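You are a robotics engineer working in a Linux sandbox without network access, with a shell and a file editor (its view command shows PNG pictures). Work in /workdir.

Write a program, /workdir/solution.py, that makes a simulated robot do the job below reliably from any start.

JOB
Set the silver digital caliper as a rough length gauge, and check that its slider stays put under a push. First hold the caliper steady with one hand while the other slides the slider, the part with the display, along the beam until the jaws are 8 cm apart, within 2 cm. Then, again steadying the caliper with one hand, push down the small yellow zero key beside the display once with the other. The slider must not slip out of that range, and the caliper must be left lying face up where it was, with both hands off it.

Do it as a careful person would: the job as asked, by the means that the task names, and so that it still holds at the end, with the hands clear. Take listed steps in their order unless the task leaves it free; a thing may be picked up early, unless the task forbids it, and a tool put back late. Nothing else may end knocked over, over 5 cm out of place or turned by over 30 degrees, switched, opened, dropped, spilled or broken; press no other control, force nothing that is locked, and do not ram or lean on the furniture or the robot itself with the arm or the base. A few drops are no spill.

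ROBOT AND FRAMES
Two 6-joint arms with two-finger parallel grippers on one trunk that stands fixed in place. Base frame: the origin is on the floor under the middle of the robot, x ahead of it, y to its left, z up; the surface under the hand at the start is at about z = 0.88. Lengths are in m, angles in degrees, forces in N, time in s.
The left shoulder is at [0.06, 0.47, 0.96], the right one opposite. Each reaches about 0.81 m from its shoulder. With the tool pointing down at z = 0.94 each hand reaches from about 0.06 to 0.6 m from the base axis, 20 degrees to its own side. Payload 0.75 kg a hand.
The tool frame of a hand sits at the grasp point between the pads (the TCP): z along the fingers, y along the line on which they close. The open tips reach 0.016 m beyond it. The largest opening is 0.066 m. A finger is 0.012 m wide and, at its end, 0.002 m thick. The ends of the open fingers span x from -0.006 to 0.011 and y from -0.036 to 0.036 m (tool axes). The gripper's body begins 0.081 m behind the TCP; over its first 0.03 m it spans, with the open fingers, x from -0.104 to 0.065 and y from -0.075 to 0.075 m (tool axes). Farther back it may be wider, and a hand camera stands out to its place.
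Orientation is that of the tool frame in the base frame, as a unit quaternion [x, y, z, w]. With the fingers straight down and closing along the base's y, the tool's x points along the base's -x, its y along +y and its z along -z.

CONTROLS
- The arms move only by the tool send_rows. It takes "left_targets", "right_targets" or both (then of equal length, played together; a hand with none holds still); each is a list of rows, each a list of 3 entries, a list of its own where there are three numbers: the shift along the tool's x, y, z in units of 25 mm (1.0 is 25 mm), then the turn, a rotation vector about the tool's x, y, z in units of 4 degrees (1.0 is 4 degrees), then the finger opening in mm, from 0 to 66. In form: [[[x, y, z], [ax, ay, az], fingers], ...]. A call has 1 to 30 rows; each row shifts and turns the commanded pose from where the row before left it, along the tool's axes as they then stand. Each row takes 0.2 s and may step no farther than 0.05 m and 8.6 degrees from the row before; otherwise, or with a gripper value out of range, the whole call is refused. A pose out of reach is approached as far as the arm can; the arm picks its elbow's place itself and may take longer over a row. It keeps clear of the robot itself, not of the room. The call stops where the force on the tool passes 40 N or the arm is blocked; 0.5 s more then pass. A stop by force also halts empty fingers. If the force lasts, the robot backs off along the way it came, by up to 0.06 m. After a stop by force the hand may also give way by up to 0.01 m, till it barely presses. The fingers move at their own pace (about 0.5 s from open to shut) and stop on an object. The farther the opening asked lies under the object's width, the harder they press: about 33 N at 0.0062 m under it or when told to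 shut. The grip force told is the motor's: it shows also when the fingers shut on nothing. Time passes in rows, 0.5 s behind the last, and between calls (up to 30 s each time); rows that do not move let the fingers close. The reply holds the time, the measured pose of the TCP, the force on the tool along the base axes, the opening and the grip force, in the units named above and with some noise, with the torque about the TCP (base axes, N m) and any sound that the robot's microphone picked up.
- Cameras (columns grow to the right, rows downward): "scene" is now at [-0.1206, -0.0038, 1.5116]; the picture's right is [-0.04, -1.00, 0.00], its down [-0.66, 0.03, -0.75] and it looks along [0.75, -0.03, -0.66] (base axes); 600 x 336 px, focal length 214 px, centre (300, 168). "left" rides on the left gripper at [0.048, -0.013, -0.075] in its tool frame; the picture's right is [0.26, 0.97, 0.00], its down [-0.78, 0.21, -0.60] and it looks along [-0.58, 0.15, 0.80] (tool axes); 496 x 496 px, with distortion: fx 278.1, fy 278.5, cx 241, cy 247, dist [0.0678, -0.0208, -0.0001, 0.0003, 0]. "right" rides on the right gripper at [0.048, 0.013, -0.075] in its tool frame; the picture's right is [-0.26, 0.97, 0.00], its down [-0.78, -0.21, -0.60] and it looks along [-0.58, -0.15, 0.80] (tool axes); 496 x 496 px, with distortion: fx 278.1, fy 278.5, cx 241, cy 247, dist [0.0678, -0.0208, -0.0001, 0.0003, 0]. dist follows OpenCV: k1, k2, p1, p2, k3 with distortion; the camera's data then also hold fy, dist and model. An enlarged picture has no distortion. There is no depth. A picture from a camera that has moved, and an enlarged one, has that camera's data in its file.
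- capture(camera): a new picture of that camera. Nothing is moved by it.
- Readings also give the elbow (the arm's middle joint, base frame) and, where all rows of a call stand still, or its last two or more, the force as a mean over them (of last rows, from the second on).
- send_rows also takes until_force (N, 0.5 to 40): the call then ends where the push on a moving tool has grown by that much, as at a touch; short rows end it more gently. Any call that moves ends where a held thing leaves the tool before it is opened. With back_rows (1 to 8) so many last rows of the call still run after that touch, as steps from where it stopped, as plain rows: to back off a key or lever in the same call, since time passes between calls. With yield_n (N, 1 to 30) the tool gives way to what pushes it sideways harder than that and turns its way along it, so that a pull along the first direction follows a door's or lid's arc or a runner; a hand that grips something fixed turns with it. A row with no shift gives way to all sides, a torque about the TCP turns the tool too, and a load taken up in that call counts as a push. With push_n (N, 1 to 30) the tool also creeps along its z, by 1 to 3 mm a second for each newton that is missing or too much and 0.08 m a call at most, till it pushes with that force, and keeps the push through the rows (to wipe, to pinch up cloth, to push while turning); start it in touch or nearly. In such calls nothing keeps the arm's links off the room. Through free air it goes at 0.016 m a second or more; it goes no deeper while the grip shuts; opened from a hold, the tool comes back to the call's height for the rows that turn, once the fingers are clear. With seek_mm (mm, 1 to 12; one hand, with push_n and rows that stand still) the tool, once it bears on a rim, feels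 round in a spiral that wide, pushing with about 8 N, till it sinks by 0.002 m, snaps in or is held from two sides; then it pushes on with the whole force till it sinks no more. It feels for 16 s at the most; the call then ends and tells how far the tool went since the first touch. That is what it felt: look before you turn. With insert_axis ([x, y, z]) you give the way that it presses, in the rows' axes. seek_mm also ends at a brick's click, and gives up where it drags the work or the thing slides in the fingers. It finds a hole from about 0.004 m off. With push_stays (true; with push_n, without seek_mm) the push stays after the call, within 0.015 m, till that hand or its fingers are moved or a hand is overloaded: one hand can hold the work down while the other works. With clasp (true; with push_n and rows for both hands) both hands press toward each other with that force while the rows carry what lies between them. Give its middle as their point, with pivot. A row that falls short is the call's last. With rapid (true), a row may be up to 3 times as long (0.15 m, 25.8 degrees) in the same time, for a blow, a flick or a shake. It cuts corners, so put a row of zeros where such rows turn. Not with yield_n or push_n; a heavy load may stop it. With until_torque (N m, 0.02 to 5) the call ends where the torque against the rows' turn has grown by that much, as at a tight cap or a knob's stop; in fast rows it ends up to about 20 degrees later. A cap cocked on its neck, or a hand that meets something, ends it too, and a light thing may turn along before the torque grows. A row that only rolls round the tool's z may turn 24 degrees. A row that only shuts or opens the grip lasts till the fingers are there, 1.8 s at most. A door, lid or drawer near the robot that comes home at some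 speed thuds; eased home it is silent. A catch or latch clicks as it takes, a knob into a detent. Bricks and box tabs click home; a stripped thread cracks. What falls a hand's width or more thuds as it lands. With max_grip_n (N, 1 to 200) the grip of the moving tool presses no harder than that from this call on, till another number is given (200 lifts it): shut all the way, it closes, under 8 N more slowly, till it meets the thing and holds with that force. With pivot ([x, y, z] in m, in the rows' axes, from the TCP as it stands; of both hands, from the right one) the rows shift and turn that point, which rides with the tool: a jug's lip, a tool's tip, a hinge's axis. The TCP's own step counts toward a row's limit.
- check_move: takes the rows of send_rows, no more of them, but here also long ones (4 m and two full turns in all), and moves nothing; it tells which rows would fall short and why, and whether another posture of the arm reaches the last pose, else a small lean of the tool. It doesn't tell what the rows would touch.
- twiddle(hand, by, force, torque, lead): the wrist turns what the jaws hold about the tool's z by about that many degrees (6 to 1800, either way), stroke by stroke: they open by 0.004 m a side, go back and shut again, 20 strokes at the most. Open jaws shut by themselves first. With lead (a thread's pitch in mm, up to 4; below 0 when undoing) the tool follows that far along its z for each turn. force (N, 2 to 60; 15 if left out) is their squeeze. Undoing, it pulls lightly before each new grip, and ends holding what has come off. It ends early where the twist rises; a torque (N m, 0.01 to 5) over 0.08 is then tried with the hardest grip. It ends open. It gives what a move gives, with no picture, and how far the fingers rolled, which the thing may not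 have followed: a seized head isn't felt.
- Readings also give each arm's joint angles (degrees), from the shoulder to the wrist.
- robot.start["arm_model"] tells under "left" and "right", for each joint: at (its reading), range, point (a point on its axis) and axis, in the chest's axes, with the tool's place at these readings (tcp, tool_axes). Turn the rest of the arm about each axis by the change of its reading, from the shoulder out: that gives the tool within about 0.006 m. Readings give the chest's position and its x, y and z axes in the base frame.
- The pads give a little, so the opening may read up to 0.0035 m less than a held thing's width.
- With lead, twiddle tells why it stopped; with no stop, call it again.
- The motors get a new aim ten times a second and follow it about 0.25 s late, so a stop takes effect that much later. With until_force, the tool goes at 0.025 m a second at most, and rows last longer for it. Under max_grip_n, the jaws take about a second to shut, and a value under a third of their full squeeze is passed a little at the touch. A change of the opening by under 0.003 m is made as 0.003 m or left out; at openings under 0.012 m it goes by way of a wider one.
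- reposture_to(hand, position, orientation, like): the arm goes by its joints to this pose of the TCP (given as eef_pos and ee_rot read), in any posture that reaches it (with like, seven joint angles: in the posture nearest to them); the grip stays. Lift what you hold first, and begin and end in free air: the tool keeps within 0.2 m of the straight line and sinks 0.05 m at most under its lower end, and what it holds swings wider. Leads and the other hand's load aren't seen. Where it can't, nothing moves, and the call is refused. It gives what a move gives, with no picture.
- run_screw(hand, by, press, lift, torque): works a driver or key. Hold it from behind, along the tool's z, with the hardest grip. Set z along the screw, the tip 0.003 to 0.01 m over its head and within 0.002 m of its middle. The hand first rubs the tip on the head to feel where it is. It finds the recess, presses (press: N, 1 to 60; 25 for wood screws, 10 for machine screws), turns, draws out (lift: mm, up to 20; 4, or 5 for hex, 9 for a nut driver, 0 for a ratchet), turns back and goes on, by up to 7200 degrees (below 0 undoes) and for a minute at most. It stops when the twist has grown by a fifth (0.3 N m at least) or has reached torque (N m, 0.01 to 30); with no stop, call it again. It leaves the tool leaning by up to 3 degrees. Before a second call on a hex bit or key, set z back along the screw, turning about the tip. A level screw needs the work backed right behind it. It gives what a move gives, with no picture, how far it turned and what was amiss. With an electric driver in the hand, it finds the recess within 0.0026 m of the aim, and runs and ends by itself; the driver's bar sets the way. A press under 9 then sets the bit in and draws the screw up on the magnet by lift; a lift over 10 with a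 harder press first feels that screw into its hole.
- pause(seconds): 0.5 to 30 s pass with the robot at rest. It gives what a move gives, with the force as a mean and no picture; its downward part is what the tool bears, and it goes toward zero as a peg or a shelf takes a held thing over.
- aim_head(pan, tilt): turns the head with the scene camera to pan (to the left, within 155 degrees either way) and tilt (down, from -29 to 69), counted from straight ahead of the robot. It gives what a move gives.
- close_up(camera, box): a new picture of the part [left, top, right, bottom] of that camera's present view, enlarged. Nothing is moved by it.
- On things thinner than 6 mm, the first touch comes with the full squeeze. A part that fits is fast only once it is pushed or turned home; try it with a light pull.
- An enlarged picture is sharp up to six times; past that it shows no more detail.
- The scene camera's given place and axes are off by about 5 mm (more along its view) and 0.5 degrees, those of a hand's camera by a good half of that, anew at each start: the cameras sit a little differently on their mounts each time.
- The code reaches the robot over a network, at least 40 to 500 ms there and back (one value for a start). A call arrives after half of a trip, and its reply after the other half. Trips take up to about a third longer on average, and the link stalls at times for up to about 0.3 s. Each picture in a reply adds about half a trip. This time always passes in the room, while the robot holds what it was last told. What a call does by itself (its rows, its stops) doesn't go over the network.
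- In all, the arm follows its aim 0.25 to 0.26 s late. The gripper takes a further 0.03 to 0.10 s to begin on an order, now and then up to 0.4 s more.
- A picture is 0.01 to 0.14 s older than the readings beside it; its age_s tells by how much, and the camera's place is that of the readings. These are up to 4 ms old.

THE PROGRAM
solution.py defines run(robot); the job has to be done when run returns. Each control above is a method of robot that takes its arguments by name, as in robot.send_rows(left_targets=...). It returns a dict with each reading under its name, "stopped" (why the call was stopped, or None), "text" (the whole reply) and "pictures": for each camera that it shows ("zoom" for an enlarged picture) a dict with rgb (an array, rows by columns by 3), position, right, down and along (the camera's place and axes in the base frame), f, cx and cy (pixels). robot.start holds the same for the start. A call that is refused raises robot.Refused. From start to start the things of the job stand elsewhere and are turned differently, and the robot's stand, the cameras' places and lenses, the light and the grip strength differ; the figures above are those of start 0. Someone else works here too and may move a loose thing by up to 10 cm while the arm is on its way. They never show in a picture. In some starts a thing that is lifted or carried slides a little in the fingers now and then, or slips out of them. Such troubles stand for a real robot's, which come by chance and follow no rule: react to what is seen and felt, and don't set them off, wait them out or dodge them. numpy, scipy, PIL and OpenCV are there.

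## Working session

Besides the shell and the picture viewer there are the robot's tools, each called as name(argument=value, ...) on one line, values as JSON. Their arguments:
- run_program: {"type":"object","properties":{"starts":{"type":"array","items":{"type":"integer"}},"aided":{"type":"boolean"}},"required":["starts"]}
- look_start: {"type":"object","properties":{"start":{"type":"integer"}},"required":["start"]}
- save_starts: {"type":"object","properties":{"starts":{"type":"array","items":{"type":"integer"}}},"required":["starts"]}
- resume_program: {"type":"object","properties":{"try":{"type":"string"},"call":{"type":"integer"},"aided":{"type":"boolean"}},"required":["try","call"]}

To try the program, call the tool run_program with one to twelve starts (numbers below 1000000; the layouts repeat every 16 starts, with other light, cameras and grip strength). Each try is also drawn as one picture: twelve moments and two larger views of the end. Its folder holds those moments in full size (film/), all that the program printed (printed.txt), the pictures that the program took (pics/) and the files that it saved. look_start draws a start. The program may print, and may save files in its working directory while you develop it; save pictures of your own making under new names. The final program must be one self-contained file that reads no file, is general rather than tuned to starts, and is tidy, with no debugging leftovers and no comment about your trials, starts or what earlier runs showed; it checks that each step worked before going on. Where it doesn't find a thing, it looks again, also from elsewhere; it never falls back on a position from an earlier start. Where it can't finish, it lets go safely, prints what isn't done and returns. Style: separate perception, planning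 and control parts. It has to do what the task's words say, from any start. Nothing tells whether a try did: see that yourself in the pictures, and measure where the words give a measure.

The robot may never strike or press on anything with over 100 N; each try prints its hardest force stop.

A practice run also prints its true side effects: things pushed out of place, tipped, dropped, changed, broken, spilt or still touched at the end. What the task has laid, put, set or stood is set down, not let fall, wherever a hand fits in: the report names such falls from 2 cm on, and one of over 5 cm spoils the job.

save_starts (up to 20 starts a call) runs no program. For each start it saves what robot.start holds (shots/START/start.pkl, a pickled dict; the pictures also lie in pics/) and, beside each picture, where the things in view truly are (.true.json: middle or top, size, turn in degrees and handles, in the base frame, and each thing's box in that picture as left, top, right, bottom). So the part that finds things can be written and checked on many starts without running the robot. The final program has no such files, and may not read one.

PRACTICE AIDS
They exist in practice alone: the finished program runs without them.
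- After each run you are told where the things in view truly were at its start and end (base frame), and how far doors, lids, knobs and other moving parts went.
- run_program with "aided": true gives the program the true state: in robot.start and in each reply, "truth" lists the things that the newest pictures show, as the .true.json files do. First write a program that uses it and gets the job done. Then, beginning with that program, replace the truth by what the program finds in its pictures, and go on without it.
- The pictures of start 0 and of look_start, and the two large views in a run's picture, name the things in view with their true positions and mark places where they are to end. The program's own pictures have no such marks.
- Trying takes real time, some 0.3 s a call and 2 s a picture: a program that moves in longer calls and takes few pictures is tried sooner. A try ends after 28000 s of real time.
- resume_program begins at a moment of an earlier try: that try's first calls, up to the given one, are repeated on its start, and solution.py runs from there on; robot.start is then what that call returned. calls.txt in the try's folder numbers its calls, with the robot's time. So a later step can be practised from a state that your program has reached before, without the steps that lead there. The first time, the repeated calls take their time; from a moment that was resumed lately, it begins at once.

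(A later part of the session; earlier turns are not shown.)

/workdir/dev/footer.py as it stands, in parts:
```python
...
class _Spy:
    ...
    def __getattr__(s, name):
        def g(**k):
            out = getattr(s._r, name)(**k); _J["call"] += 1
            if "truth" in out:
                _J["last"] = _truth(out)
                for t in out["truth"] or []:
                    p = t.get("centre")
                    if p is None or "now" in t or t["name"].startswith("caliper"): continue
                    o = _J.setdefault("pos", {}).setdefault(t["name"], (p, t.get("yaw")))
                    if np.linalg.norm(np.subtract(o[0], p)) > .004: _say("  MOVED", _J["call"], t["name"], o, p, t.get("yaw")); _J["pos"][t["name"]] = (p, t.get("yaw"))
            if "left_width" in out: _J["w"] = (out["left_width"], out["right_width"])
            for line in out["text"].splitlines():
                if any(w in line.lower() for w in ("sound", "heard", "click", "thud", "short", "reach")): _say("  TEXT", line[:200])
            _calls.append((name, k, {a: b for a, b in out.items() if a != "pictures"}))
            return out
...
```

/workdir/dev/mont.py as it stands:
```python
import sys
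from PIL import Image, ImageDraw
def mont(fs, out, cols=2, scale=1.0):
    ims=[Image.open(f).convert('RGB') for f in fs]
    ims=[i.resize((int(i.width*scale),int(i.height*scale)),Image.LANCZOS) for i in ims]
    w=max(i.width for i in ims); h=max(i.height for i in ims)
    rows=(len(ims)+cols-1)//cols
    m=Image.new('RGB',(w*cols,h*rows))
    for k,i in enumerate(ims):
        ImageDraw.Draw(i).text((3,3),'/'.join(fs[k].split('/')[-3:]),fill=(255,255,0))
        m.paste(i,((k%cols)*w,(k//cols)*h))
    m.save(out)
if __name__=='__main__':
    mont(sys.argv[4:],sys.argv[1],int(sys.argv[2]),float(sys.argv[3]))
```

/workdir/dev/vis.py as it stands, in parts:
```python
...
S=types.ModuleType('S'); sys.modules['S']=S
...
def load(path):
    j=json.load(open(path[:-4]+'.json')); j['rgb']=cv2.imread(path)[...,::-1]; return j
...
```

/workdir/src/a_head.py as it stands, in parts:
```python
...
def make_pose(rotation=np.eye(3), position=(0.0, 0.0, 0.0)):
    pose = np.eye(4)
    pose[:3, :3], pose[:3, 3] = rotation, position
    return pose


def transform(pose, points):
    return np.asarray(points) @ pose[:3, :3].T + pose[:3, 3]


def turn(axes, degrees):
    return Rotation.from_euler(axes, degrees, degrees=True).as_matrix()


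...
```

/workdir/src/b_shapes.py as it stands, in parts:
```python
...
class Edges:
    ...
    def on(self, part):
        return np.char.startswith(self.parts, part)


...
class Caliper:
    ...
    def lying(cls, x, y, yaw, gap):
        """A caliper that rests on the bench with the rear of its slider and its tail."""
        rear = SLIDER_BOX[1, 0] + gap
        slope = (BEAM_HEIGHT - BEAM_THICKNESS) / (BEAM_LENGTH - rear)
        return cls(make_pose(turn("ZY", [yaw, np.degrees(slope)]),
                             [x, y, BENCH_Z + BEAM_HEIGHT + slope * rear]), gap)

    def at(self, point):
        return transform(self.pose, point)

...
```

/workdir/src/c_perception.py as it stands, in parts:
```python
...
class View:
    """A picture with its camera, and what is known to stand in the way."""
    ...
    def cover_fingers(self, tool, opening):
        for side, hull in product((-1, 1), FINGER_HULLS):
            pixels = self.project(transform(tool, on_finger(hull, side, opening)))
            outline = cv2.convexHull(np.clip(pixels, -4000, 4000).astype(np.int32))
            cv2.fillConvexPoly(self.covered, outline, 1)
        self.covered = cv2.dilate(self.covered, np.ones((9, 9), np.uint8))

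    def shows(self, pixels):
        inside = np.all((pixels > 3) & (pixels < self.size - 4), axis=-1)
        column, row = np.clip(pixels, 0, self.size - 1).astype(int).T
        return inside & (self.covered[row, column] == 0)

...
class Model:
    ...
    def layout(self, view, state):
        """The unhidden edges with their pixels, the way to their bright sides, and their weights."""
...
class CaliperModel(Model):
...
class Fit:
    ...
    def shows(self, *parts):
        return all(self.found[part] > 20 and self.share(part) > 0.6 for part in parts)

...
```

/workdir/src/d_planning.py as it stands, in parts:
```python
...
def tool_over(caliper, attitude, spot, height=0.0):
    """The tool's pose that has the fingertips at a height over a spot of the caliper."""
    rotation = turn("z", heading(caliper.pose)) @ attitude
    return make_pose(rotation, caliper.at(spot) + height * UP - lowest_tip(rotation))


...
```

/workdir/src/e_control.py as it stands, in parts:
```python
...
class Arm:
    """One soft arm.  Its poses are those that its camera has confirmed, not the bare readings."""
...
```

run_program(starts=[19,20,22,18], aided=true)

```text
start 19: the program ran to its end; ended at 107 s after 66 calls; force stops 0; side effects: none; picture: runs/015_start19/film.png
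truly, at the start (base frame, m): digital caliper middle [0.391, -0.106, 0.884], turned -22.0 degrees; caliper slider middle [0.323, -0.068, 0.889], slid to -0.0 (shut 0.0, open 0.15); caliper zero key middle [0.323, -0.078, 0.896], slid to -0.0 (shut 0.0, open 0.001); caliper power key middle [0.304, -0.07, 0.897], slid to -0.0 (shut 0.0, open 0.001); caliper lock screw middle [0.323, -0.046, 0.886], turned to 0.0 degrees (shut 0.0, open 180.0); steel block middle [0.595, 0.16, 0.89], turned -90.0 degrees; aluminium block middle [0.59, 0.245, 0.895], turned -90.0 degrees; short clamp bolt middle [0.642, -0.284, 0.891], turned 77.0 degrees; flange nut middle [0.639, -0.3, 0.89], turned 77.0 degrees; short bolt's clamp plate middle [0.659, -0.269, 0.892], slid to 0.011 (shut 0.0, open 0.066)
truly, at the end (base frame, m): digital caliper middle [0.391, -0.105, 0.885], turned -22.0 degrees; caliper slider middle [0.393, -0.095, 0.888], slid to 0.0748 (shut 0.0, open 0.15); caliper zero key middle [0.393, -0.104, 0.896], slid to -0.0 (shut 0.0, open 0.001); caliper power key middle [0.374, -0.097, 0.896], slid to -0.0 (shut 0.0, open 0.001); caliper lock screw middle [0.394, -0.072, 0.885], turned to 0.0 degrees (shut 0.0, open 180.0); aluminium block middle [0.59, 0.245, 0.895], turned -90.0 degrees; vise knob middle [0.62, 0.359, 0.913], turned to -0.0 degrees (shut 0.0, open 360.0); steel block middle [0.595, 0.16, 0.89], turned -90.0 degrees; flange nut middle [0.639, -0.3, 0.89], turned 77.0 degrees; short clamp bolt middle [0.642, -0.284, 0.891], turned 77.0 degrees
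truly, parts that move: caliper slider slides from 0 (shut) to 150 (open) mm: -0 at the start, -0 to 74.8 on the way, 74.8 at the end; caliper zero key slides from 0 (shut) to 1 (open) mm: -0 at the start, -0 to 1 on the way, -0 at the end; caliper power key slides from 0 (shut) to 1 (open) mm: -0 at the start, -0 to -0 on the way, -0 at the end; caliper lock screw turns from 0 (shut) to 180 (open) degrees: 0 at the start, 0 to 0 on the way, 0 at the end; short bolt's clamp plate slides from 0 (shut) to 66 (open) mm: 11 at the start, 11 to 11 on the way, 11 at the end; vise knob turns from 0 (shut) to 360 (open) degrees: -0 at the start, -0 to -0 on the way, -0 at the end; vise jaw slides from -40 (shut) to 44 (open) mm: -0 at the start, -0 to -0 on the way, -0 at the end; grinder switch turns from -12 (shut) to 12 (open) degrees: -12 at the start, -12 to -12 on the way, -12 at the end
Done: the jaws are 75 mm apart after the press.

start 20: the program ran to its end; ended at 419 s after 216 calls; force stops 0; side effects: none; picture: runs/015_start20/film.png
truly, at the start (base frame, m): digital caliper middle [0.408, 0.042, 0.884], turned -107.0 degrees; caliper slider middle [0.44, 0.113, 0.889], slid to -0.0 (shut 0.0, open 0.15); caliper zero key middle [0.43, 0.112, 0.896], slid to -0.0 (shut 0.0, open 0.001); caliper power key middle [0.436, 0.131, 0.897], slid to -0.0 (shut 0.0, open 0.001); steel block middle [0.595, 0.26, 0.89], turned -90.0 degrees; short clamp bolt middle [0.642, -0.184, 0.891], turned 77.0 degrees; flange nut middle [0.639, -0.2, 0.89], turned 77.0 degrees; short bolt's clamp plate middle [0.66, -0.168, 0.892], slid to 0.011 (shut 0.0, open 0.066)
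truly, at the end (base frame, m): digital caliper middle [0.396, 0.055, 0.885], turned -112.0 degrees; caliper slider middle [0.405, 0.049, 0.888], slid to 0.0793 (shut 0.0, open 0.15); caliper zero key middle [0.395, 0.049, 0.896], slid to -0.0 (shut 0.0, open 0.001); caliper power key middle [0.403, 0.068, 0.896], slid to -0.0 (shut 0.0, open 0.001); caliper lock screw middle [0.427, 0.048, 0.885], turned to 0.0 degrees (shut 0.0, open 180.0); aluminium block middle [0.59, 0.345, 0.895], turned -90.0 degrees; steel block middle [0.595, 0.26, 0.89], turned -90.0 degrees; vise knob middle [0.62, 0.46, 0.913], turned to -0.0 degrees (shut 0.0, open 360.0)
truly, parts that move: caliper slider slides from 0 (shut) to 150 (open) mm: -0 at the start, -0 to 79.3 on the way, 79.3 at the end; caliper zero key slides from 0 (shut) to 1 (open) mm: -0 at the start, -0 to 1 on the way, -0 at the end; caliper power key slides from 0 (shut) to 1 (open) mm: -0 at the start, -0 to -0 on the way, -0 at the end; short bolt's clamp plate slides from 0 (shut) to 66 (open) mm: 11 at the start, 11 to 11 on the way, 11 at the end; vise knob turns from 0 (shut) to 360 (open) degrees: -0 at the start, -0 to -0 on the way, -0 at the end; grinder switch turns from -12 (shut) to 12 (open) degrees: -12 at the start, -12 to -12 on the way, -12 at the end; pink grinding wheel turns from 0 (shut) to 360 (open) degrees: -0 at the start, -0 to -0 on the way, -0 at the end; long bolt's clamp plate slides from 0 (shut) to 76 (open) mm: 31.5 at the start, 31.5 to 31.5 on the way, 31.5 at the end
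Interrupted: the left camera does not show the caliper where it was.
Interrupted: the left camera does not show the caliper where it was.
Interrupted: the left camera does not show the caliper where it was.
Interrupted: the left camera does not show the caliper where it was.
Done: the jaws are 79 mm apart after the press.

start 22: the program ran to its end; ended at 160 s after 82 calls; force stops 0; side effects: none; picture: runs/015_start22/film.png
truly, at the start (base frame, m): digital caliper middle [0.408, -0.088, 0.884], turned -45.0 degrees; caliper slider middle [0.361, -0.026, 0.889], slid to -0.0 (shut 0.0, open 0.15); caliper zero key middle [0.356, -0.035, 0.896], slid to -0.0 (shut 0.0, open 0.001); caliper power key middle [0.342, -0.021, 0.897], slid to -0.0 (shut 0.0, open 0.001); caliper lock screw middle [0.369, -0.006, 0.886], turned to 0.0 degrees (shut 0.0, open 180.0); steel block middle [0.595, 0.16, 0.89], turned -90.0 degrees; short clamp bolt middle [0.642, -0.284, 0.891], turned 77.0 degrees; aluminium block middle [0.59, 0.245, 0.895], turned -90.0 degrees; flange nut middle [0.639, -0.3, 0.89], turned 77.0 degrees; short bolt's clamp plate middle [0.659, -0.269, 0.892], slid to 0.011 (shut 0.0, open 0.066)
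truly, at the end (base frame, m): digital caliper middle [0.409, -0.088, 0.885], turned -45.0 degrees; caliper slider middle [0.418, -0.082, 0.888], slid to 0.0788 (shut 0.0, open 0.15); caliper zero key middle [0.413, -0.09, 0.896], slid to -0.0 (shut 0.0, open 0.001); caliper power key middle [0.399, -0.076, 0.896], slid to -0.0 (shut 0.0, open 0.001); caliper lock screw middle [0.427, -0.061, 0.885], turned to 0.0 degrees (shut 0.0, open 180.0); aluminium block middle [0.59, 0.245, 0.895], turned -90.0 degrees; vise knob middle [0.62, 0.359, 0.913], turned to -0.0 degrees (shut 0.0, open 360.0); steel block middle [0.595, 0.16, 0.89], turned -90.0 degrees; flange nut middle [0.639, -0.3, 0.89], turned 77.0 degrees; short clamp bolt middle [0.642, -0.284, 0.891], turned 77.0 degrees
truly, parts that move: caliper slider slides from 0 (shut) to 150 (open) mm: -0 at the start, -0 to 78.9 on the way, 78.8 at the end; caliper zero key slides from 0 (shut) to 1 (open) mm: -0 at the start, -0 to 1 on the way, -0 at the end; caliper power key slides from 0 (shut) to 1 (open) mm: -0 at the start, -0 to -0 on the way, -0 at the end; caliper lock screw turns from 0 (shut) to 180 (open) degrees: 0 at the start, 0 to 0 on the way, 0 at the end; short bolt's clamp plate slides from 0 (shut) to 66 (open) mm: 11 at the start, 11 to 11 on the way, 11 at the end; vise knob turns from 0 (shut) to 360 (open) degrees: -0 at the start, -0 to -0 on the way, -0 at the end; vise jaw slides from -40 (shut) to 44 (open) mm: -0 at the start, -0 to -0 on the way, -0 at the end; pink grinding wheel turns from 0 (shut) to 360 (open) degrees: -0 at the start, -0 to -0 on the way, -0 at the end
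Done: the jaws are 79 mm apart after the press.

start 18: the program ran to its end; ended at 321 s after 142 calls; force stops 0; side effects: none; picture: runs/015_start18/film.png
truly, at the start (base frame, m): digital caliper middle [0.417, 0.014, 0.884], turned -138.0 degrees; caliper slider middle [0.481, 0.058, 0.889], slid to -0.0 (shut 0.0, open 0.15); caliper power key middle [0.488, 0.076, 0.897], slid to -0.0 (shut 0.0, open 0.001); steel block middle [0.595, 0.26, 0.89], turned -90.0 degrees; aluminium block middle [0.59, 0.345, 0.895], turned -90.0 degrees; short clamp bolt middle [0.642, -0.184, 0.891], turned 77.0 degrees; grinder switch middle [0.686, 0.075, 0.905], turned to -12.0 degrees (shut -12.0, open 12.0); flange nut middle [0.639, -0.2, 0.89], turned 77.0 degrees
truly, at the end (base frame, m): digital caliper middle [0.423, 0.016, 0.884], turned -138.0 degrees; caliper slider middle [0.486, 0.059, 0.889], slid to 0.0012 (shut 0.0, open 0.15); caliper zero key middle [0.478, 0.063, 0.896], slid to -0.0 (shut 0.0, open 0.001); aluminium block middle [0.59, 0.345, 0.895], turned -90.0 degrees; caliper power key middle [0.493, 0.077, 0.897], slid to -0.0 (shut 0.0, open 0.001); steel block middle [0.595, 0.26, 0.89], turned -90.0 degrees; caliper lock screw middle [0.506, 0.049, 0.886], turned to 0.0 degrees (shut 0.0, open 180.0); vise knob middle [0.62, 0.459, 0.913], turned to -0.0 degrees (shut 0.0, open 360.0)
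truly, parts that move: caliper slider slides from 0 (shut) to 150 (open) mm: -0 at the start, -0 to 1.2 on the way, 1.2 at the end; caliper power key slides from 0 (shut) to 1 (open) mm: -0 at the start, -0 to -0 on the way, -0 at the end; grinder switch turns from -12 (shut) to 12 (open) degrees: -12 at the start, -12 to -12 on the way, -12 at the end; vise knob turns from 0 (shut) to 360 (open) degrees: -0 at the start, -0 to -0 on the way, -0 at the end; caliper zero key slides from 0 (shut) to 1 (open) mm: -0 at the start, -0 to -0 on the way, -0 at the end; caliper lock screw turns from 0 (shut) to 180 (open) degrees: 0 at the start, 0 to 0 on the way, 0 at the end; short bolt's clamp plate slides from 0 (shut) to 66 (open) mm: 11 at the start, 11 to 11 on the way, 11 at the end; pink grinding wheel turns from 0 (shut) to 360 (open) degrees: -0 at the start, -0 to -0 on the way, -0 at the end
Interrupted: the left camera does not show the caliper's jaws.
Interrupted: the left camera does not show the caliper where it was.
Interrupted: the left camera does not show the caliper's jaws.
Interrupted: the left camera does not show the caliper where it was.
Interrupted: the left camera does not show the caliper's jaws.
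Not done.
```

```bash
cd /workdir && python dev/sum.py 015
```

```text
## 015_start18 PLAN right [ 0. 25. -0.] 0.3 [105. -22. -40.] 2.2 | PLAN right [180. -30.  -0.] 1.4 [150. -12. -30.] 1.0 | PLAN right [ 0. 25. -0.] 0.3 [105. -22. -40.] 2.2 | PLAN right [180. -30.  -0.] 1.4 [150. -12. -30.] 1.0 | PLAN right [ 0. 25. -0.] 0.3 [105. -22. -40.] 2.3 let_ find take meas let_ find take meas push let_ find take meas let_ find take meas push let_ find take meas let_
   MOVED 97 digital caliper ([0.417, 0.014, 0.884], -138.0) [0.422, 0.015, 0.884] -138.0
   push 
   worst 0.00 LOOK28 hand b0/0 h0/0 s0/0 t0/0 st [0. 0. 0. 0. 0. 0. 0.] gap 0.7 tip [-8.8 -1.1 15. ] was [-8.8 -1.1 15. ] sl
   maxF 23 heard [] stopped []
## 015_start19 PLAN right [180.  10.  -0.] 1.6 [ 60. -12. -40.] 1.9 let_ find take meas push meas pres meas let_ find
   press err [-2.5  0.6 -1. ]
   push -3/-2/-0.9 -3/-1/-0.5 -3/-1/0.4 -3/-1/0.1 -3/-1/0.4 -2/-1/2.6 6/-2/5.5
   worst 0.81 LOOK20 hand b59/59 h0/0 s151/199 t0/0 st [-0.1  0.3 -0.1  0.1 -0.   0.2  0. ] gap 73.1 tip [107.1 -11.8  21.5]
   maxF 29 heard ['click'] stopped []
## 015_start20 PLAN right [180. -30.  -0.] 0.6 [120. -12. -20.] 0.3 | PLAN right [180. -30.  -0.] 0.6 [120. -12. -20.] 0.3 | PLAN right [180. -30.  -0.] 0.7 [120. -12. -20.] 0.3 | PLAN right [180. -30.  -0.] 0.9 [120. -12. -20.] 0.3 | PLAN right [ 0. 25. -0.] 0.3 [ 60. -22. -30.] 1.4 let_ find take meas push meas push let_ find take meas push let_ find take meas push let_ find take meas push let_ find take meas push meas pres meas let_ find
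   MOVED 65 digital caliper ([0.408, 0.042, 0.884], -107.0) [0.402, 0.047, 0.884] -110.0
   MOVED 99 digital caliper ([0.402, 0.047, 0.884], -110.0) [0.399, 0.05, 0.884] -111.0
   MOVED 166 digital caliper ([0.399, 0.05, 0.884], -111.0) [0.396, 0.054, 0.884] -113.0
   press err [-0.4 -1.7 -1. ]
   push -2/-1/0.4 -4/-0/-1.2 -4/-1/-0.0 -4/-2/-0.1 -3/-1/2.2 -2/0/2.6 -2/0/2.9 -1/1/2.9
   worst 0.00 LOOK15 hand b0/0 h0/0 s0/0 t0/0 st [0. 0. 0. 0. 0. 0. 0.] gap 3.7 tip [-8.4 -0.6  0.9] was [-8.4 -0.6  0.9] sl
   maxF 23 heard ['click'] stopped []
## 015_start22 PLAN right [180.   5.  -0.] 1.5 [ 90. -12. -40.] 1.6 let_ find take meas push meas push meas pres meas let_ find
   press err [-2.3  0.5 -0.9]
   push 
   worst 0.92 LOOK25 hand b70/70 h0/0 s228/255 t0/0 st [-0.2 -0.1 -0.1  0.1 -1.3 -0.9  0.2] gap 76.6 tip [107.5 -11.   49.1]
   maxF 31 heard ['click'] stopped []
```

```bash
cd /workdir && sed -n '/== push_slider/,/== press_key/p' runs/015_start22/dev.log | cut -c1-150 | head -40; echo; sed -n '1,/LOOK20/p' runs/015_start20/dev.log | cut -c1-150 | grep -vE "LOOK0[2-4]"
```

```text
== push_slider
47s c23 l tip [-7.3 -0.6 42.8] err [1.5 0.4 1.7] 0.6 F [17.4 -7.6 -1.5] w 66.0  
  MOVED 24 spanner ([0.778, -0.266, 0.884], -22.0) [0.796, -0.239, 0.884] -14.0
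  LOOK08 hand b61/61 h132/132 s258/261 t0/0 st [ 0.1  0.1  0.1  0.5  0.3  0.6 -0.2] gap 0.3 tip [-7.7 -2.2 41.1] was [-7.3 -0.6 42.8] slider=0.0 zero=
  MOVED 25 spanner ([0.796, -0.239, 0.884], -14.0) [0.778, -0.266, 0.884] -22.0
  MOVED 25 spanner ([0.778, -0.266, 0.884], -22.0) [0.796, -0.239, 0.884] -14.0
  MOVED 26 spanner ([0.796, -0.239, 0.884], -14.0) [0.778, -0.266, 0.884] -22.0
  MOVED 26 spanner ([0.778, -0.266, 0.884], -22.0) [0.796, -0.239, 0.884] -14.0
52s c26 l tip [-8.1 -1.9 17.3] err [ 0.1 -0.9  2.3] 0.3 F [ 2.4 -2.6  6.6] w 0.0  
  MOVED 27 spanner ([0.796, -0.239, 0.884], -14.0) [0.778, -0.266, 0.884] -22.0
  MOVED 27 flange nut ([0.639, -0.3, 0.89], 77.0) [0.72, -0.402, 0.895] -70.0
  LOOK09 hand b56/56 h29/29 s140/144 t0/0 st [ 0.  -0.   0.1  0.2  0.   0.1 -0.2] gap 0.2 tip [-8.5 -2.5 17.1] was [-8.1 -1.9 17.3] slider=0.0 zero=-0
  MOVED 28 flange nut ([0.72, -0.402, 0.895], -70.0) [0.639, -0.3, 0.89] 77.0
  MOVED 28 flange nut ([0.639, -0.3, 0.89], 77.0) [0.72, -0.402, 0.895] -70.0
55s c28 l tip [-7.2 -2.4  1.2] err [ 0.7 -1.4  0.2] 0.4 F [ 1.5 -2.3  6.3] w 0.0  
  MOVED 29 flange nut ([0.72, -0.402, 0.895], -70.0) [0.639, -0.3, 0.89] 77.0
  MOVED 29 flange nut ([0.639, -0.3, 0.89], 77.0) [0.72, -0.402, 0.895] -70.0
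  LOOK10 hand b50/50 h7/7 s144/151 t0/0 st [ 0.   0.   0.   0.   0.3  0.3 -0. ] gap 0.2 tip [-6.7 -3.1  0.3] was [-7.2 -2.4  1.2] slider=0.0 zero=-0.0
  MOVED 30 flange nut ([0.72, -0.402, 0.895], -70.0) [0.639, -0.3, 0.89] 77.0
  MOVED 30 flange nut ([0.639, -0.3, 0.89], 77.0) [0.72, -0.402, 0.895] -70.0
58s c30 l tip [ 2.6 -0.7  0.6] err [0.4 0.4 1.5] 0.3 F [-17.2   5.3   1.2] w 0.0 push 2.0 
  MOVED 31 flange nut ([0.72, -0.402, 0.895], -70.0) [0.639, -0.3, 0.89] 77.0
  MOVED 31 flange nut ([0.639, -0.3, 0.89], 77.0) [0.72, -0.402, 0.895] -70.0
  LOOK11 hand b54/54 h0/0 s126/129 t0/0 st [ 0.1  0.2 -0.1 -0.   0.2  0.2 -0.3] gap 1.9 tip [ 3.1 -1.   0. ] was [ 2.7 -0.7  0.5] slider=2.2 zero=-0.0
  MOVED 32 flange nut ([0.72, -0.402, 0.895], -70.0) [0.639, -0.3, 0.89] 77.0
  MOVED 32 flange nut ([0.639, -0.3, 0.89], 77.0) [0.72, -0.402, 0.895] -70.0
61s c32 l tip [14.3  0.4  1.3] err [-0.4  1.4  1.4] 0.4 F [-17.9   6.1   0.5] w 0.0 push 2.0 
  MOVED 33 flange nut ([0.72, -0.402, 0.895], -70.0) [0.639, -0.3, 0.89] 77.0
  MOVED 33 flange nut ([0.639, -0.3, 0.89], 77.0) [0.72, -0.402, 0.895] -70.0
  LOOK12 hand b50/50 h0/0 s124/124 t0/0 st [ 0.2  0.1 -0.3  0.2  0.2  0.2 -0.1] gap 12.1 tip [14.5 -0.5  0.4] was [14.3  0.4  1. ] slider=13.6 zero=-0
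  MOVED 34 flange nut ([0.72, -0.402, 0.895], -70.0) [0.639, -0.3, 0.89] 77.0
  MOVED 34 flange nut ([0.639, -0.3, 0.89], 77.0) [0.72, -0.402, 0.895] -70.0
64s c34 l tip [28.  -0.9  0.9] err [-0.   0.4  0.6] 0.4 F [-17.4   6.3   0.8] w 0.0 push 2.0 
  MOVED 35 flange nut ([0.72, -0.402, 0.895], -70.0) [0.639, -0.3, 0.89] 77.0
  MOVED 35 flange nut ([0.639, -0.3, 0.89], 77.0) [0.72, -0.402, 0.895] -70.0
  LOOK13 hand b45/45 h0/0 s124/125 t0/0 st [ 0.1  0.1 -0.1  0.   0.1  0.4 -0.1] gap 24.8 tip [28.1 -1.1 -0.6] was [28.  -0.9  0.4] slider=26.7 zero=-0
  MOVED 36 flange nut ([0.72, -0.402, 0.895], -70.0) [0.639, -0.3, 0.89] 77.0
  MOVED 36 flange nut ([0.639, -0.3, 0.89], 77.0) [0.72, -0.402, 0.895] -70.0
66s c36 l tip [40.3 -1.   1.8] err [-0.6  0.2  0.6] 0.2 F [-19.6   5.8  -0.8] w 0.0 push 2.0 
  MOVED 37 flange nut ([0.72, -0.402, 0.895], -70.0) [0.639, -0.3, 0.89] 77.0

== let_go
3s c1 l tip [ 260.7  312.1 1107.7] err [-1.   2.3  3.8] 1.4 F [10.3 -9.1  9.2] w 66.0  
7s c2 r tip [ 260.7 -313.7 1108.1] err [-1.  -3.9  4.2] 1.5 F [8.  8.7 8.1] w 66.0  
== find_caliper
  LOOK01 head b237/237 h103/103 s274/276 t47/47 st [-0.  -0.3 -0.2 -0.5  0.   1.4 -0. ] gap -0.0 at [399.6  45.3 891.1] yaw -106.5 slider=-0.0 zero=-0
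PLAN right [180. -30.  -0.] 0.6 [120. -12. -20.] 0.3
== take_hold
  MOVED 8 flange nut ([0.639, -0.2, 0.89], 77.0) [0.72, -0.302, 0.895] -70.0
  MOVED 9 flange nut ([0.72, -0.302, 0.895], -70.0) [0.639, -0.2, 0.89] 77.0
  MOVED 9 flange nut ([0.639, -0.2, 0.89], 77.0) [0.72, -0.302, 0.895] -70.0
18s c9 r tip [215.9  -0.7  98.7] err [ 0.  -0.7  2.1] 0.2 F [13.7 -4.8 -1.3] w 66.0  
  MOVED 10 spanner ([0.778, -0.166, 0.884], -22.0) [0.796, -0.139, 0.884] -14.0
  MOVED 11 spanner ([0.796, -0.139, 0.884], -14.0) [0.778, -0.166, 0.884] -22.0
  MOVED 11 spanner ([0.778, -0.166, 0.884], -22.0) [0.796, -0.139, 0.884] -14.0
21s c11 r tip [216.5  -0.5  39.3] err [-0.6 -0.4  2.5] 0.4 F [-2.2  1.4  7.3] w 36.0  
  MOVED 12 spanner ([0.796, -0.139, 0.884], -14.0) [0.778, -0.166, 0.884] -22.0
  MOVED 12 spanner ([0.778, -0.166, 0.884], -22.0) [0.796, -0.139, 0.884] -14.0
  MOVED 13 spanner ([0.796, -0.139, 0.884], -14.0) [0.778, -0.166, 0.884] -22.0
  MOVED 13 spanner ([0.778, -0.166, 0.884], -22.0) [0.796, -0.139, 0.884] -14.0
24s c13 r tip [217.2  -0.9   9.6] err [-0.5 -0.8  0.8] 0.5 F [-2.5  1.1  5.8] w 36.0  
  MOVED 14 spanner ([0.796, -0.139, 0.884], -14.0) [0.778, -0.166, 0.884] -22.0
  MOVED 14 spanner ([0.778, -0.166, 0.884], -22.0) [0.796, -0.139, 0.884] -14.0
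  MOVED 15 spanner ([0.796, -0.139, 0.884], -14.0) [0.778, -0.166, 0.884] -22.0
  MOVED 15 spanner ([0.778, -0.166, 0.884], -22.0) [0.796, -0.139, 0.884] -14.0
27s c15 r tip [218.3  -2.5  -3.4] err [ 0.3 -2.5 -0.1] 0.4 F [-0.7  0.8  9.9] w 36.1 push 3.0 
  MOVED 16 spanner ([0.796, -0.139, 0.884], -14.0) [0.778, -0.166, 0.884] -22.0
  MOVED 16 spanner ([0.778, -0.166, 0.884], -22.0) [0.796, -0.139, 0.884] -14.0
  LOOK05 hand b200/200 h0/0 s0/0 t85/85 st [ 0.   0.  -0.1  0.2 -0.1 -0.2  0. ] gap -0.0 tip [218.2  -3.1  -2.7] was [218.3  -2.5  -3.4] slider=-0.0 z
  MOVED 17 spanner ([0.796, -0.139, 0.884], -14.0) [0.778, -0.166, 0.884] -22.0
  MOVED 17 spanner ([0.778, -0.166, 0.884], -22.0) [0.796, -0.139, 0.884] -14.0
  MOVED 18 spanner ([0.796, -0.139, 0.884], -14.0) [0.778, -0.166, 0.884] -22.0
  MOVED 18 spanner ([0.778, -0.166, 0.884], -22.0) [0.796, -0.139, 0.884] -14.0
  MOVED 19 spanner ([0.796, -0.139, 0.884], -14.0) [0.778, -0.166, 0.884] -22.0
  MOVED 19 spanner ([0.778, -0.166, 0.884], -22.0) [0.796, -0.139, 0.884] -14.0
  LOOK06 head b180/180 h104/104 s272/275 t0/0 st [-0.5 -0.8 -0.6 -0.   0.2  1.1  0. ] gap 0.1 at [399.4  47.3 889.6] yaw -107.9 slider=0.0 zero=-0.0 p
== measure_gap
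  MOVED 20 spanner ([0.796, -0.139, 0.884], -14.0) [0.778, -0.166, 0.884] -22.0
40s c21 l tip [11.1  0.7 71.6] err [1.  0.7 1.6] 0.5 F [-4.5 -9.4  0.2] w 66.0  
  LOOK07 hand b46/46 h66/66 s282/282 t0/0 st [-0.9  0.   0.2  0.8 -0.2  0.5  0. ] gap 0.1 tip [11.3 -5.3 68.1] was [11.2  0.9 71.6] slider=0.1 zero=-0
== push_slider
44s c24 l tip [-7.3 -1.6 41.5] err [ 1.4 -0.6  0.5] 0.5 F [1.7 3.2 6.8] w 66.0  
  LOOK08 hand b15/15 h140/140 s281/284 t0/0 st [-0.4  0.   0.1  0.5  0.1  0.  -0. ] gap 0.1 tip [-6.7 -2.8 41.3] was [-7.3 -1.6 41.5] slider=0.1 zero=
49s c27 l tip [-7.1 -1.2 15.5] err [ 1.2 -0.2  0.5] 0.3 F [2.5 2.9 7.2] w 0.0  
  LOOK09 hand b0/0 h35/35 s10/10 t0/0 st [ 0.   0.1  0.6  0.3 -0.   0.2  0. ] gap 0.1 tip [-6.9 -2.2 14.8] was [-7.1 -1.2 15.5] slider=0.1 zero=-0.0 p
51s c29 l tip [-6.8 -1.   1.8] err [1.1 0.  0.7] 0.3 F [0.9 3.  6.8] w 0.0  
  LOOK10 hand b0/0 h0/0 s3/3 t0/0 st [-0.  -0.   0.   0.2 -0.   0.   0. ] gap 0.1 tip [-6.8 -1.5  1.7] was [-6.8 -1.   1.8] slider=0.1 zero=-0.0 power
53s c31 l tip [1.9 0.1 0.8] err [-0.3  1.1  1.7] 0.4 F [ -7.7 -12.    1.9] w 0.0 push 2.0 
  LOOK11 hand b0/0 h41/41 s3/3 t0/0 st [-0.  -0.   0.1  0.3 -0.1  0.1  0. ] gap 3.9 tip [ 1.9 -1.   0.4] was [1.9 0.1 0.7] slider=3.4 zero=-0.0 power=
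55s c33 l tip [-4.2 -0.9  8.9] err [ 0.1 -1.  -1.7] 0.5 F [ 1.6  0.3 -8.9] w 0.0  
58s c34 l tip [-4.6  2.2 38.9] err [-0.6  0.7 -0.3] 0.4 F [ 1.8  2.5 -7.9] w 0.0  
== measure_gap
59s c35 l tip [ 8.7  0.  69.9] err [-1.4  0.  -0.2] 0.4 F [ -7.4 -16.   -4.7] w 0.0  
  LOOK12 hand b63/63 h53/53 s269/269 t0/0 st [ 0.1  0.1 -1.  -0.2  0.2 -0.2 -0. ] gap 3.7 tip [ 9.3  0.6 70.8] was [ 9.1 -0.3 70.2] slider=3.7 zero=-0
== push_slider
64s c38 l tip [-8.3 -1.5 40.7] err [ 0.5 -0.5 -0.3] 0.3 F [1.5 2.3 7.8] w 66.0  
  LOOK13 hand b14/14 h139/139 s270/275 t0/0 st [-0.1 -0.   0.2  0.3 -0.1 -0.  -0.1] gap 3.7 tip [-8.3 -2.6 40.8] was [-8.3 -1.5 40.7] slider=3.7 zero=
68s c41 l tip [-9.3 -0.4 14. ] err [-1.   0.5 -1. ] 0.3 F [0.5 4.1 6.9] w 0.0  
  LOOK14 hand b0/0 h15/15 s0/0 t0/0 st [-0.  -0.1  0.   0.2 -0.1  0.   0. ] gap 3.7 tip [-9.5 -1.1 13.9] was [-9.3 -0.4 14. ] slider=3.7 zero=-0.0 pow
70s c43 l tip [-8.4 -0.6  0.9] err [-0.3  0.4 -0.1] 0.4 F [-0.2  3.5  5.9] w 0.0  
  LOOK15 hand b0/0 h0/0 s0/0 t0/0 st [0. 0. 0. 0. 0. 0. 0.] gap 3.7 tip [-8.4 -0.6  0.9] was [-8.4 -0.6  0.9] slider=3.7 zero=-0.0 power=-0.0 lock=0.0
  LOOK16 hand b0/0 h0/0 s0/0 t0/0 st [0. 0. 0. 0. 0. 0. 0.] gap 3.7 tip [-8.4 -0.6  0.9] was [-8.4 -0.6  0.9] slider=3.7 zero=-0.0 power=-0.0 lock=0.0
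== let_go
75s c46 l tip [-8.8  2.6 73.2] err [-0.2 -0.8 -1.5] 0.3 F [ 4.  11.8 -3.4] w 0.0  
  MOVED 48 spanner ([0.778, -0.166, 0.884], -22.0) [0.796, -0.139, 0.884] -14.0
86s c48 l tip [-102.2 -225.8  219.1] err [-0.  -2.2  5.2] 1.2 F [-0.7  2.7 -6.9] w 66.0  
  MOVED 49 spanner ([0.796, -0.139, 0.884], -14.0) [0.778, -0.166, 0.884] -22.0
  MOVED 49 spanner ([0.778, -0.166, 0.884], -22.0) [0.796, -0.139, 0.884] -14.0
  MOVED 50 spanner ([0.796, -0.139, 0.884], -14.0) [0.778, -0.166, 0.884] -22.0
  MOVED 50 spanner ([0.778, -0.166, 0.884], -22.0) [0.796, -0.139, 0.884] -14.0
92s c50 r tip [214.7   3.2  79.3] err [ 1.4 -3.5  0.1] 0.5 F [-11.5   5.5  -2.5] w 36.5  
99s c52 r tip [491.4 -32.5 228.9] err [4.  0.8 2.4] 1.0 F [-0.5  1.1 -7.5] w 66.0  
== find_caliper
  LOOK17 head b230/230 h104/104 s275/276 t48/48 st [-0.  -0.3 -0.  -0.6 -0.   1.4 -0. ] gap 3.7 at [398.5  47.  891.1] yaw -108.0 slider=3.7 zero=-0.0
PLAN right [180. -30.  -0.] 0.6 [120. -12. -20.] 0.3
== take_hold
  MOVED 56 spanner ([0.796, -0.139, 0.884], -14.0) [0.778, -0.166, 0.884] -22.0
  MOVED 56 spanner ([0.778, -0.166, 0.884], -22.0) [0.796, -0.139, 0.884] -14.0
  MOVED 57 spanner ([0.796, -0.139, 0.884], -14.0) [0.778, -0.166, 0.884] -22.0
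  MOVED 57 spanner ([0.778, -0.166, 0.884], -22.0) [0.796, -0.139, 0.884] -14.0
110s c57 r tip [216.    1.1  97.9] err [0.1 1.  1.3] 0.5 F [13.4 -5.5 -2.6] w 66.0  
  MOVED 58 spanner ([0.796, -0.139, 0.884], -14.0) [0.778, -0.166, 0.884] -22.0
  MOVED 58 spanner ([0.778, -0.166, 0.884], -22.0) [0.796, -0.139, 0.884] -14.0
  LOOK18 hand b179/179 h0/0 s0/0 t46/46 st [ 0.5 -0.5 -0.9  0.5 -0.   1.   0. ] gap 3.7 tip [217.8  -2.8  90.8] was [216.    1.1  97.9] slider=3.7 zer
  MOVED 59 spanner ([0.796, -0.139, 0.884], -14.0) [0.778, -0.166, 0.884] -22.0
  MOVED 59 spanner ([0.778, -0.166, 0.884], -22.0) [0.796, -0.139, 0.884] -14.0
113s c59 r tip [216.4  -0.5  37.5] err [-0.7 -0.5  0.9] 0.1 F [-1.5  2.3  7.4] w 36.0  
  MOVED 60 spanner ([0.796, -0.139, 0.884], -14.0) [0.778, -0.166, 0.884] -22.0
  MOVED 60 spanner ([0.778, -0.166, 0.884], -22.0) [0.796, -0.139, 0.884] -14.0
  LOOK19 hand b192/192 h0/0 s0/0 t62/62 st [-0.2 -0.3 -0.2  0.7 -0.4 -0.2  0. ] gap 3.7 tip [215.9  -3.1  38.1] was [216.4  -0.5  37.5] slider=3.7 zer
  MOVED 61 spanner ([0.796, -0.139, 0.884], -14.0) [0.778, -0.166, 0.884] -22.0
  MOVED 61 spanner ([0.778, -0.166, 0.884], -22.0) [0.796, -0.139, 0.884] -14.0
116s c61 r tip [216.6  -0.7   9.5] err [-1.1 -0.8  0.8] 0.3 F [-1.8  2.3  7. ] w 36.0  
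  MOVED 62 spanner ([0.796, -0.139, 0.884], -14.0) [0.778, -0.166, 0.884] -22.0
  MOVED 62 spanner ([0.778, -0.166, 0.884], -22.0) [0.796, -0.139, 0.884] -14.0
  LOOK20 hand b199/199 h0/0 s0/0 t76/76 st [-0.1 -0.1 -0.1  0.5 -0.2 -0.3  0. ] gap 3.7 tip [216.3  -2.3  10.5] was [216.6  -0.7   9.5] slider=3.7 zer
```

```bash
cd /workdir && sed -i 's/if p is None or "now" in t or t\["name"\].startswith("caliper"): continue/if t["name"] != "digital caliper": continue/; s/> .004: _say("  MOVED"/> .003: _say("  MOVED"/' dev/footer.py && grep -v MOVED runs/015_start18/dev.log | sed -n '/== measure_gap/,/== let_go/p' | cut -c1-150 | head -8; python dev/mont.py m1.png 3 1.0 runs/015_start18/ov_07hand.jpg runs/015_start18/ov_2[67]hand.jpg runs/015_start20/ov_0[789]hand.jpg
```

```text
== measure_gap
33s c20 l tip [ 8.6  1.4 69.2] err [-1.4  1.4 -0.8] 0.2 F [  6.4 -15.6   0.4] w 66.0  
  LOOK07 hand b64/64 h18/18 s265/276 t0/0 st [-0.3  0.4  0.7 -0.1  0.5  0.3  0.1] gap 0.3 tip [10.1  4.2 66.8] was [ 8.3  1.6 69.2] slider=0.2 zero=-0
  LOOK08 hand b64/64 h18/18 s265/276 t0/0 st [-0.3  0.4  0.7 -0.1  0.5  0.3  0.1] gap 0.3 tip [10.1  4.2 66.8] was [ 8.3  1.6 69.2] slider=0.2 zero=-0
  LOOK09 hand b63/63 h0/8 s309/318 t0/0 st [-0.4  0.6  0.7  0.7  1.1  0.  -0.7] gap 7.2 tip [16.7  3.9 68.4] was [ 8.2  1.6 68.9] slider=0.2 zero=-0.0
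  LOOK10 hand b64/64 h0/0 s306/317 t0/0 st [-0.3  0.6  0.7  1.4  1.8 -0.  -1.3] gap 14.7 tip [24.1  3.8 68.3] was [ 8.1  1.6 68.5] slider=0.2 zero=-0.
  LOOK11 hand b65/65 h0/0 s306/316 t0/0 st [-0.2  0.5  0.7  2.2  2.5 -0.1 -1.9] gap 22.5 tip [31.1  3.6 68.4] was [ 8.   1.6 68.1] slider=0.2 zero=-0.
  LOOK12 hand b64/64 h0/0 s307/317 t0/0 st [-0.2  0.5  0.7  3.   3.3 -0.1 -2.5] gap 29.9 tip [38.6  3.8 68.1] was [ 7.9  1.6 67.7] slider=0.2 zero=-0.
```

View /workdir/m1.png

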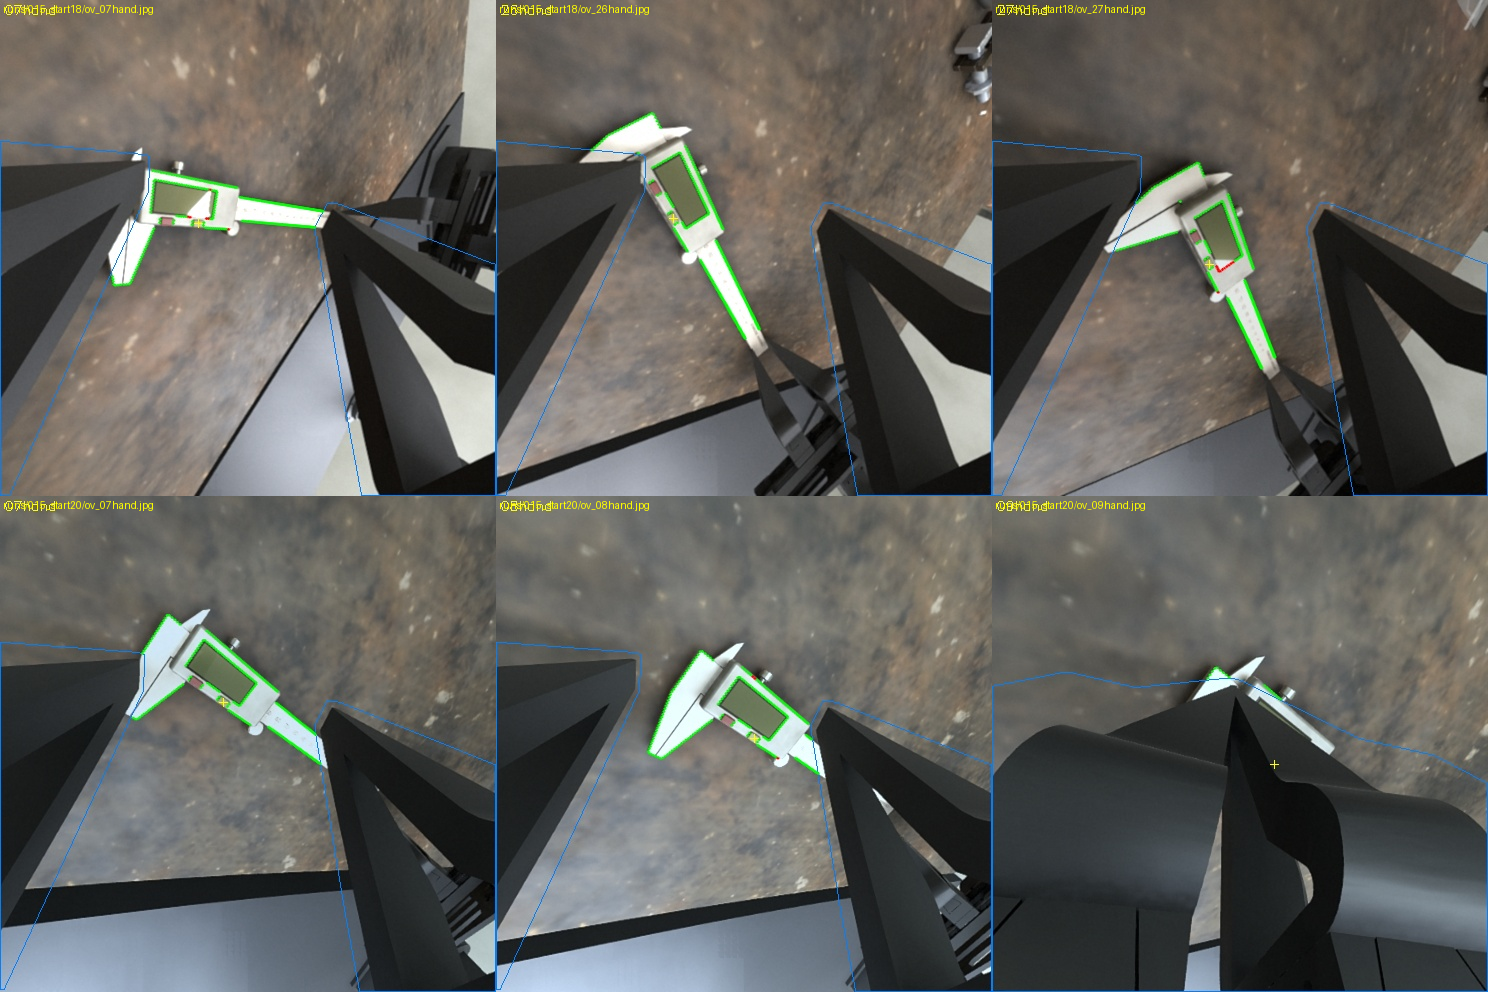

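```bash
cd /workdir && cat dev/vis.py | head -12; cat > dev/t_sight.py <<'E'
from vis import *
import pickle
st=pickle.load(open('/workdir/shots/0/start.pkl','rb'))
class B: readings=st
def setup(hand,op):
    a=S.Arm(B,hand); v=S.View(st['pictures'][hand],a.mount); v.cover_fingers(np.eye(4),op); return v
def sight(v,tool,c):
    m=S.CaliperModel(S.FINE_EDGES,np.linalg.inv(tool)@c.pose,np.zeros(3),0,0,c.gap)
    # eye test is in caliper frame so fine
    e,px,n,w=m.layout(v,np.zeros(7)); w=w*v.shows(px)
    return {p:w[e.on(p)].sum() for p in('head','slider','beam')}
if __name__=='__main__':
    shut=setup('left',0.); op=setup('left',.066)
    c=S.Caliper.lying(0,0,0,.04)
    for name,spot,h in(('push',S.PUSH_SPOT+[.04,0,0],0),('key14',S.KEY_SPOT+[.04,0,0],.014)):
        for pitch in(-12,-22):
            print(name,pitch,'lean',list(range(-40,41,20)))
            for skew in range(-75,76,15):
                print(f'{skew:4d}',[int(sight(shut,S.tool_over(c,S.turn('ZYX',[90+skew,pitch,180+lean]),spot,h),c)['slider']) for lean in range(-40,41,20)],end=' | ' if skew%45 else '\n')
            print()
    for Q in([.02,0,.09],[.03,0,.09],[.04,0,.09],[.03,0,.11],[.045,0,.11]):
        r=[];low=[]
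        for skew in range(-75,76,15):
          for pitch in(-12,-22):
            for lean in range(-40,41,20):
                R=S.turn('ZYX',[90+skew,pitch,180+lean]); tool=S.make_pose(R,c.at([.035,-.015,0])-R@Q)
                s=[sight(op,tool,S.Caliper.lying(0,0,0,g)) for g in(0,.04,.08)]
                r.append([min(x['head'] for x in s),min(x['slider'] for x in s)])
                low.append(min(S.transform(tool,[[0,y,.016] for y in(-.035,.035)])[:,2])-.88)
        print(Q,np.percentile(r,[0,10,50],axis=0).round().tolist(),round(min(low),3))
E
python dev/t_sight.py
```

```text
import sys, json, pickle, time, glob, numpy as np, cv2
np.set_printoptions(suppress=True,precision=2,linewidth=200)
import types
S=types.ModuleType('S'); sys.modules['S']=S
exec(''.join(open(f).read() for f in sorted(glob.glob('/workdir/src/[a-z]_*.py'))),S.__dict__)
def load(path):
    j=json.load(open(path[:-4]+'.json')); j['rgb']=cv2.imread(path)[...,::-1]; return j
def overlay(view,model,state,scale=1.5,text=''):
    im=cv2.resize(view.rgb[...,::-1].astype('u1'),None,fx=scale,fy=scale,interpolation=cv2.INTER_CUBIC)
    cs,_=cv2.findContours(cv2.resize(view.covered,im.shape[1::-1],interpolation=0),cv2.RETR_LIST,cv2.CHAIN_APPROX_SIMPLE)
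    cv2.drawContours(im,cs,-1,(255,128,0),1)
    e,px,n,w=model.layout(view,state); sh=view.shows(px); err=S.find_steps(view,px,n,2,.14)
push -12 lean [-40, -20, 0, 20, 40]
 -75 [358, 380, 395, 407, 412] |  -60 [325, 359, 391, 417, 428] |  -45 [287, 322, 363, 396, 405]
 -30 [242, 283, 320, 340, 304] |  -15 [191, 224, 241, 252, 229] |    0 [128, 165, 170, 79, 21]
  15 [82, 43, 22, 3, 0] |   30 [9, 4, 0, 0, 0] |   45 [0, 0, 0, 0, 0]
  60 [0, 0, 0, 0, 0] |   75 [0, 0, 0, 0, 0] | 
push -22 lean [-40, -20, 0, 20, 40]
 -75 [351, 364, 373, 386, 400] |  -60 [315, 335, 363, 390, 411] |  -45 [277, 307, 344, 381, 396]
 -30 [237, 274, 311, 335, 324] |  -15 [192, 223, 251, 253, 251] |    0 [137, 168, 189, 149, 42]
  15 [97, 83, 35, 10, 1] |   30 [13, 8, 1, 0, 0] |   45 [1, 0, 0, 0, 0]
  60 [0, 0, 0, 0, 0] |   75 [0, 0, 0, 0, 0] | 
key14 -12 lean [-40, -20, 0, 20, 40]
 -75 [136, 143, 145, 138, 127] |  -60 [157, 168, 170, 165, 152] |  -45 [174, 191, 203, 207, 188]
 -30 [191, 226, 236, 228, 201] |  -15 [221, 239, 248, 237, 215] |    0 [232, 256, 255, 244, 222]
  15 [247, 274, 290, 278, 247] |   30 [269, 316, 339, 344, 300] |   45 [318, 375, 420, 374, 325]
  60 [423, 428, 396, 356, 312] |   75 [415, 405, 377, 346, 301] | 
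key14 -22 lean [-40, -20, 0, 20, 40]
 -75 [111, 121, 119, 115, 102] |  -60 [132, 136, 141, 137, 122] |  -45 [144, 154, 171, 173, 159]
 -30 [158, 186, 207, 203, 186] |  -15 [194, 211, 223, 215, 196] |    0 [215, 232, 236, 226, 209]
  15 [227, 235, 246, 242, 221] |   30 [232, 266, 296, 283, 236] |   45 [264, 310, 344, 341, 301]
  60 [337, 398, 365, 329, 287] |   75 [388, 371, 346, 312, 275] | 
[0.02, 0, 0.09] [[27.0, 91.0], [69.0, 135.0], [118.0, 258.0]] 0.033
[0.03, 0, 0.09] [[0.0, 39.0], [22.0, 106.0], [112.0, 260.0]] 0.029
[0.04, 0, 0.09] [[0.0, 0.0], [0.0, 56.0], [110.0, 212.0]] 0.025
[0.03, 0, 0.11] [[0.0, 42.0], [23.0, 103.0], [104.0, 262.0]] 0.043
[0.045, 0, 0.11] [[0.0, 0.0], [0.0, 34.0], [95.0, 173.0]] 0.037
```

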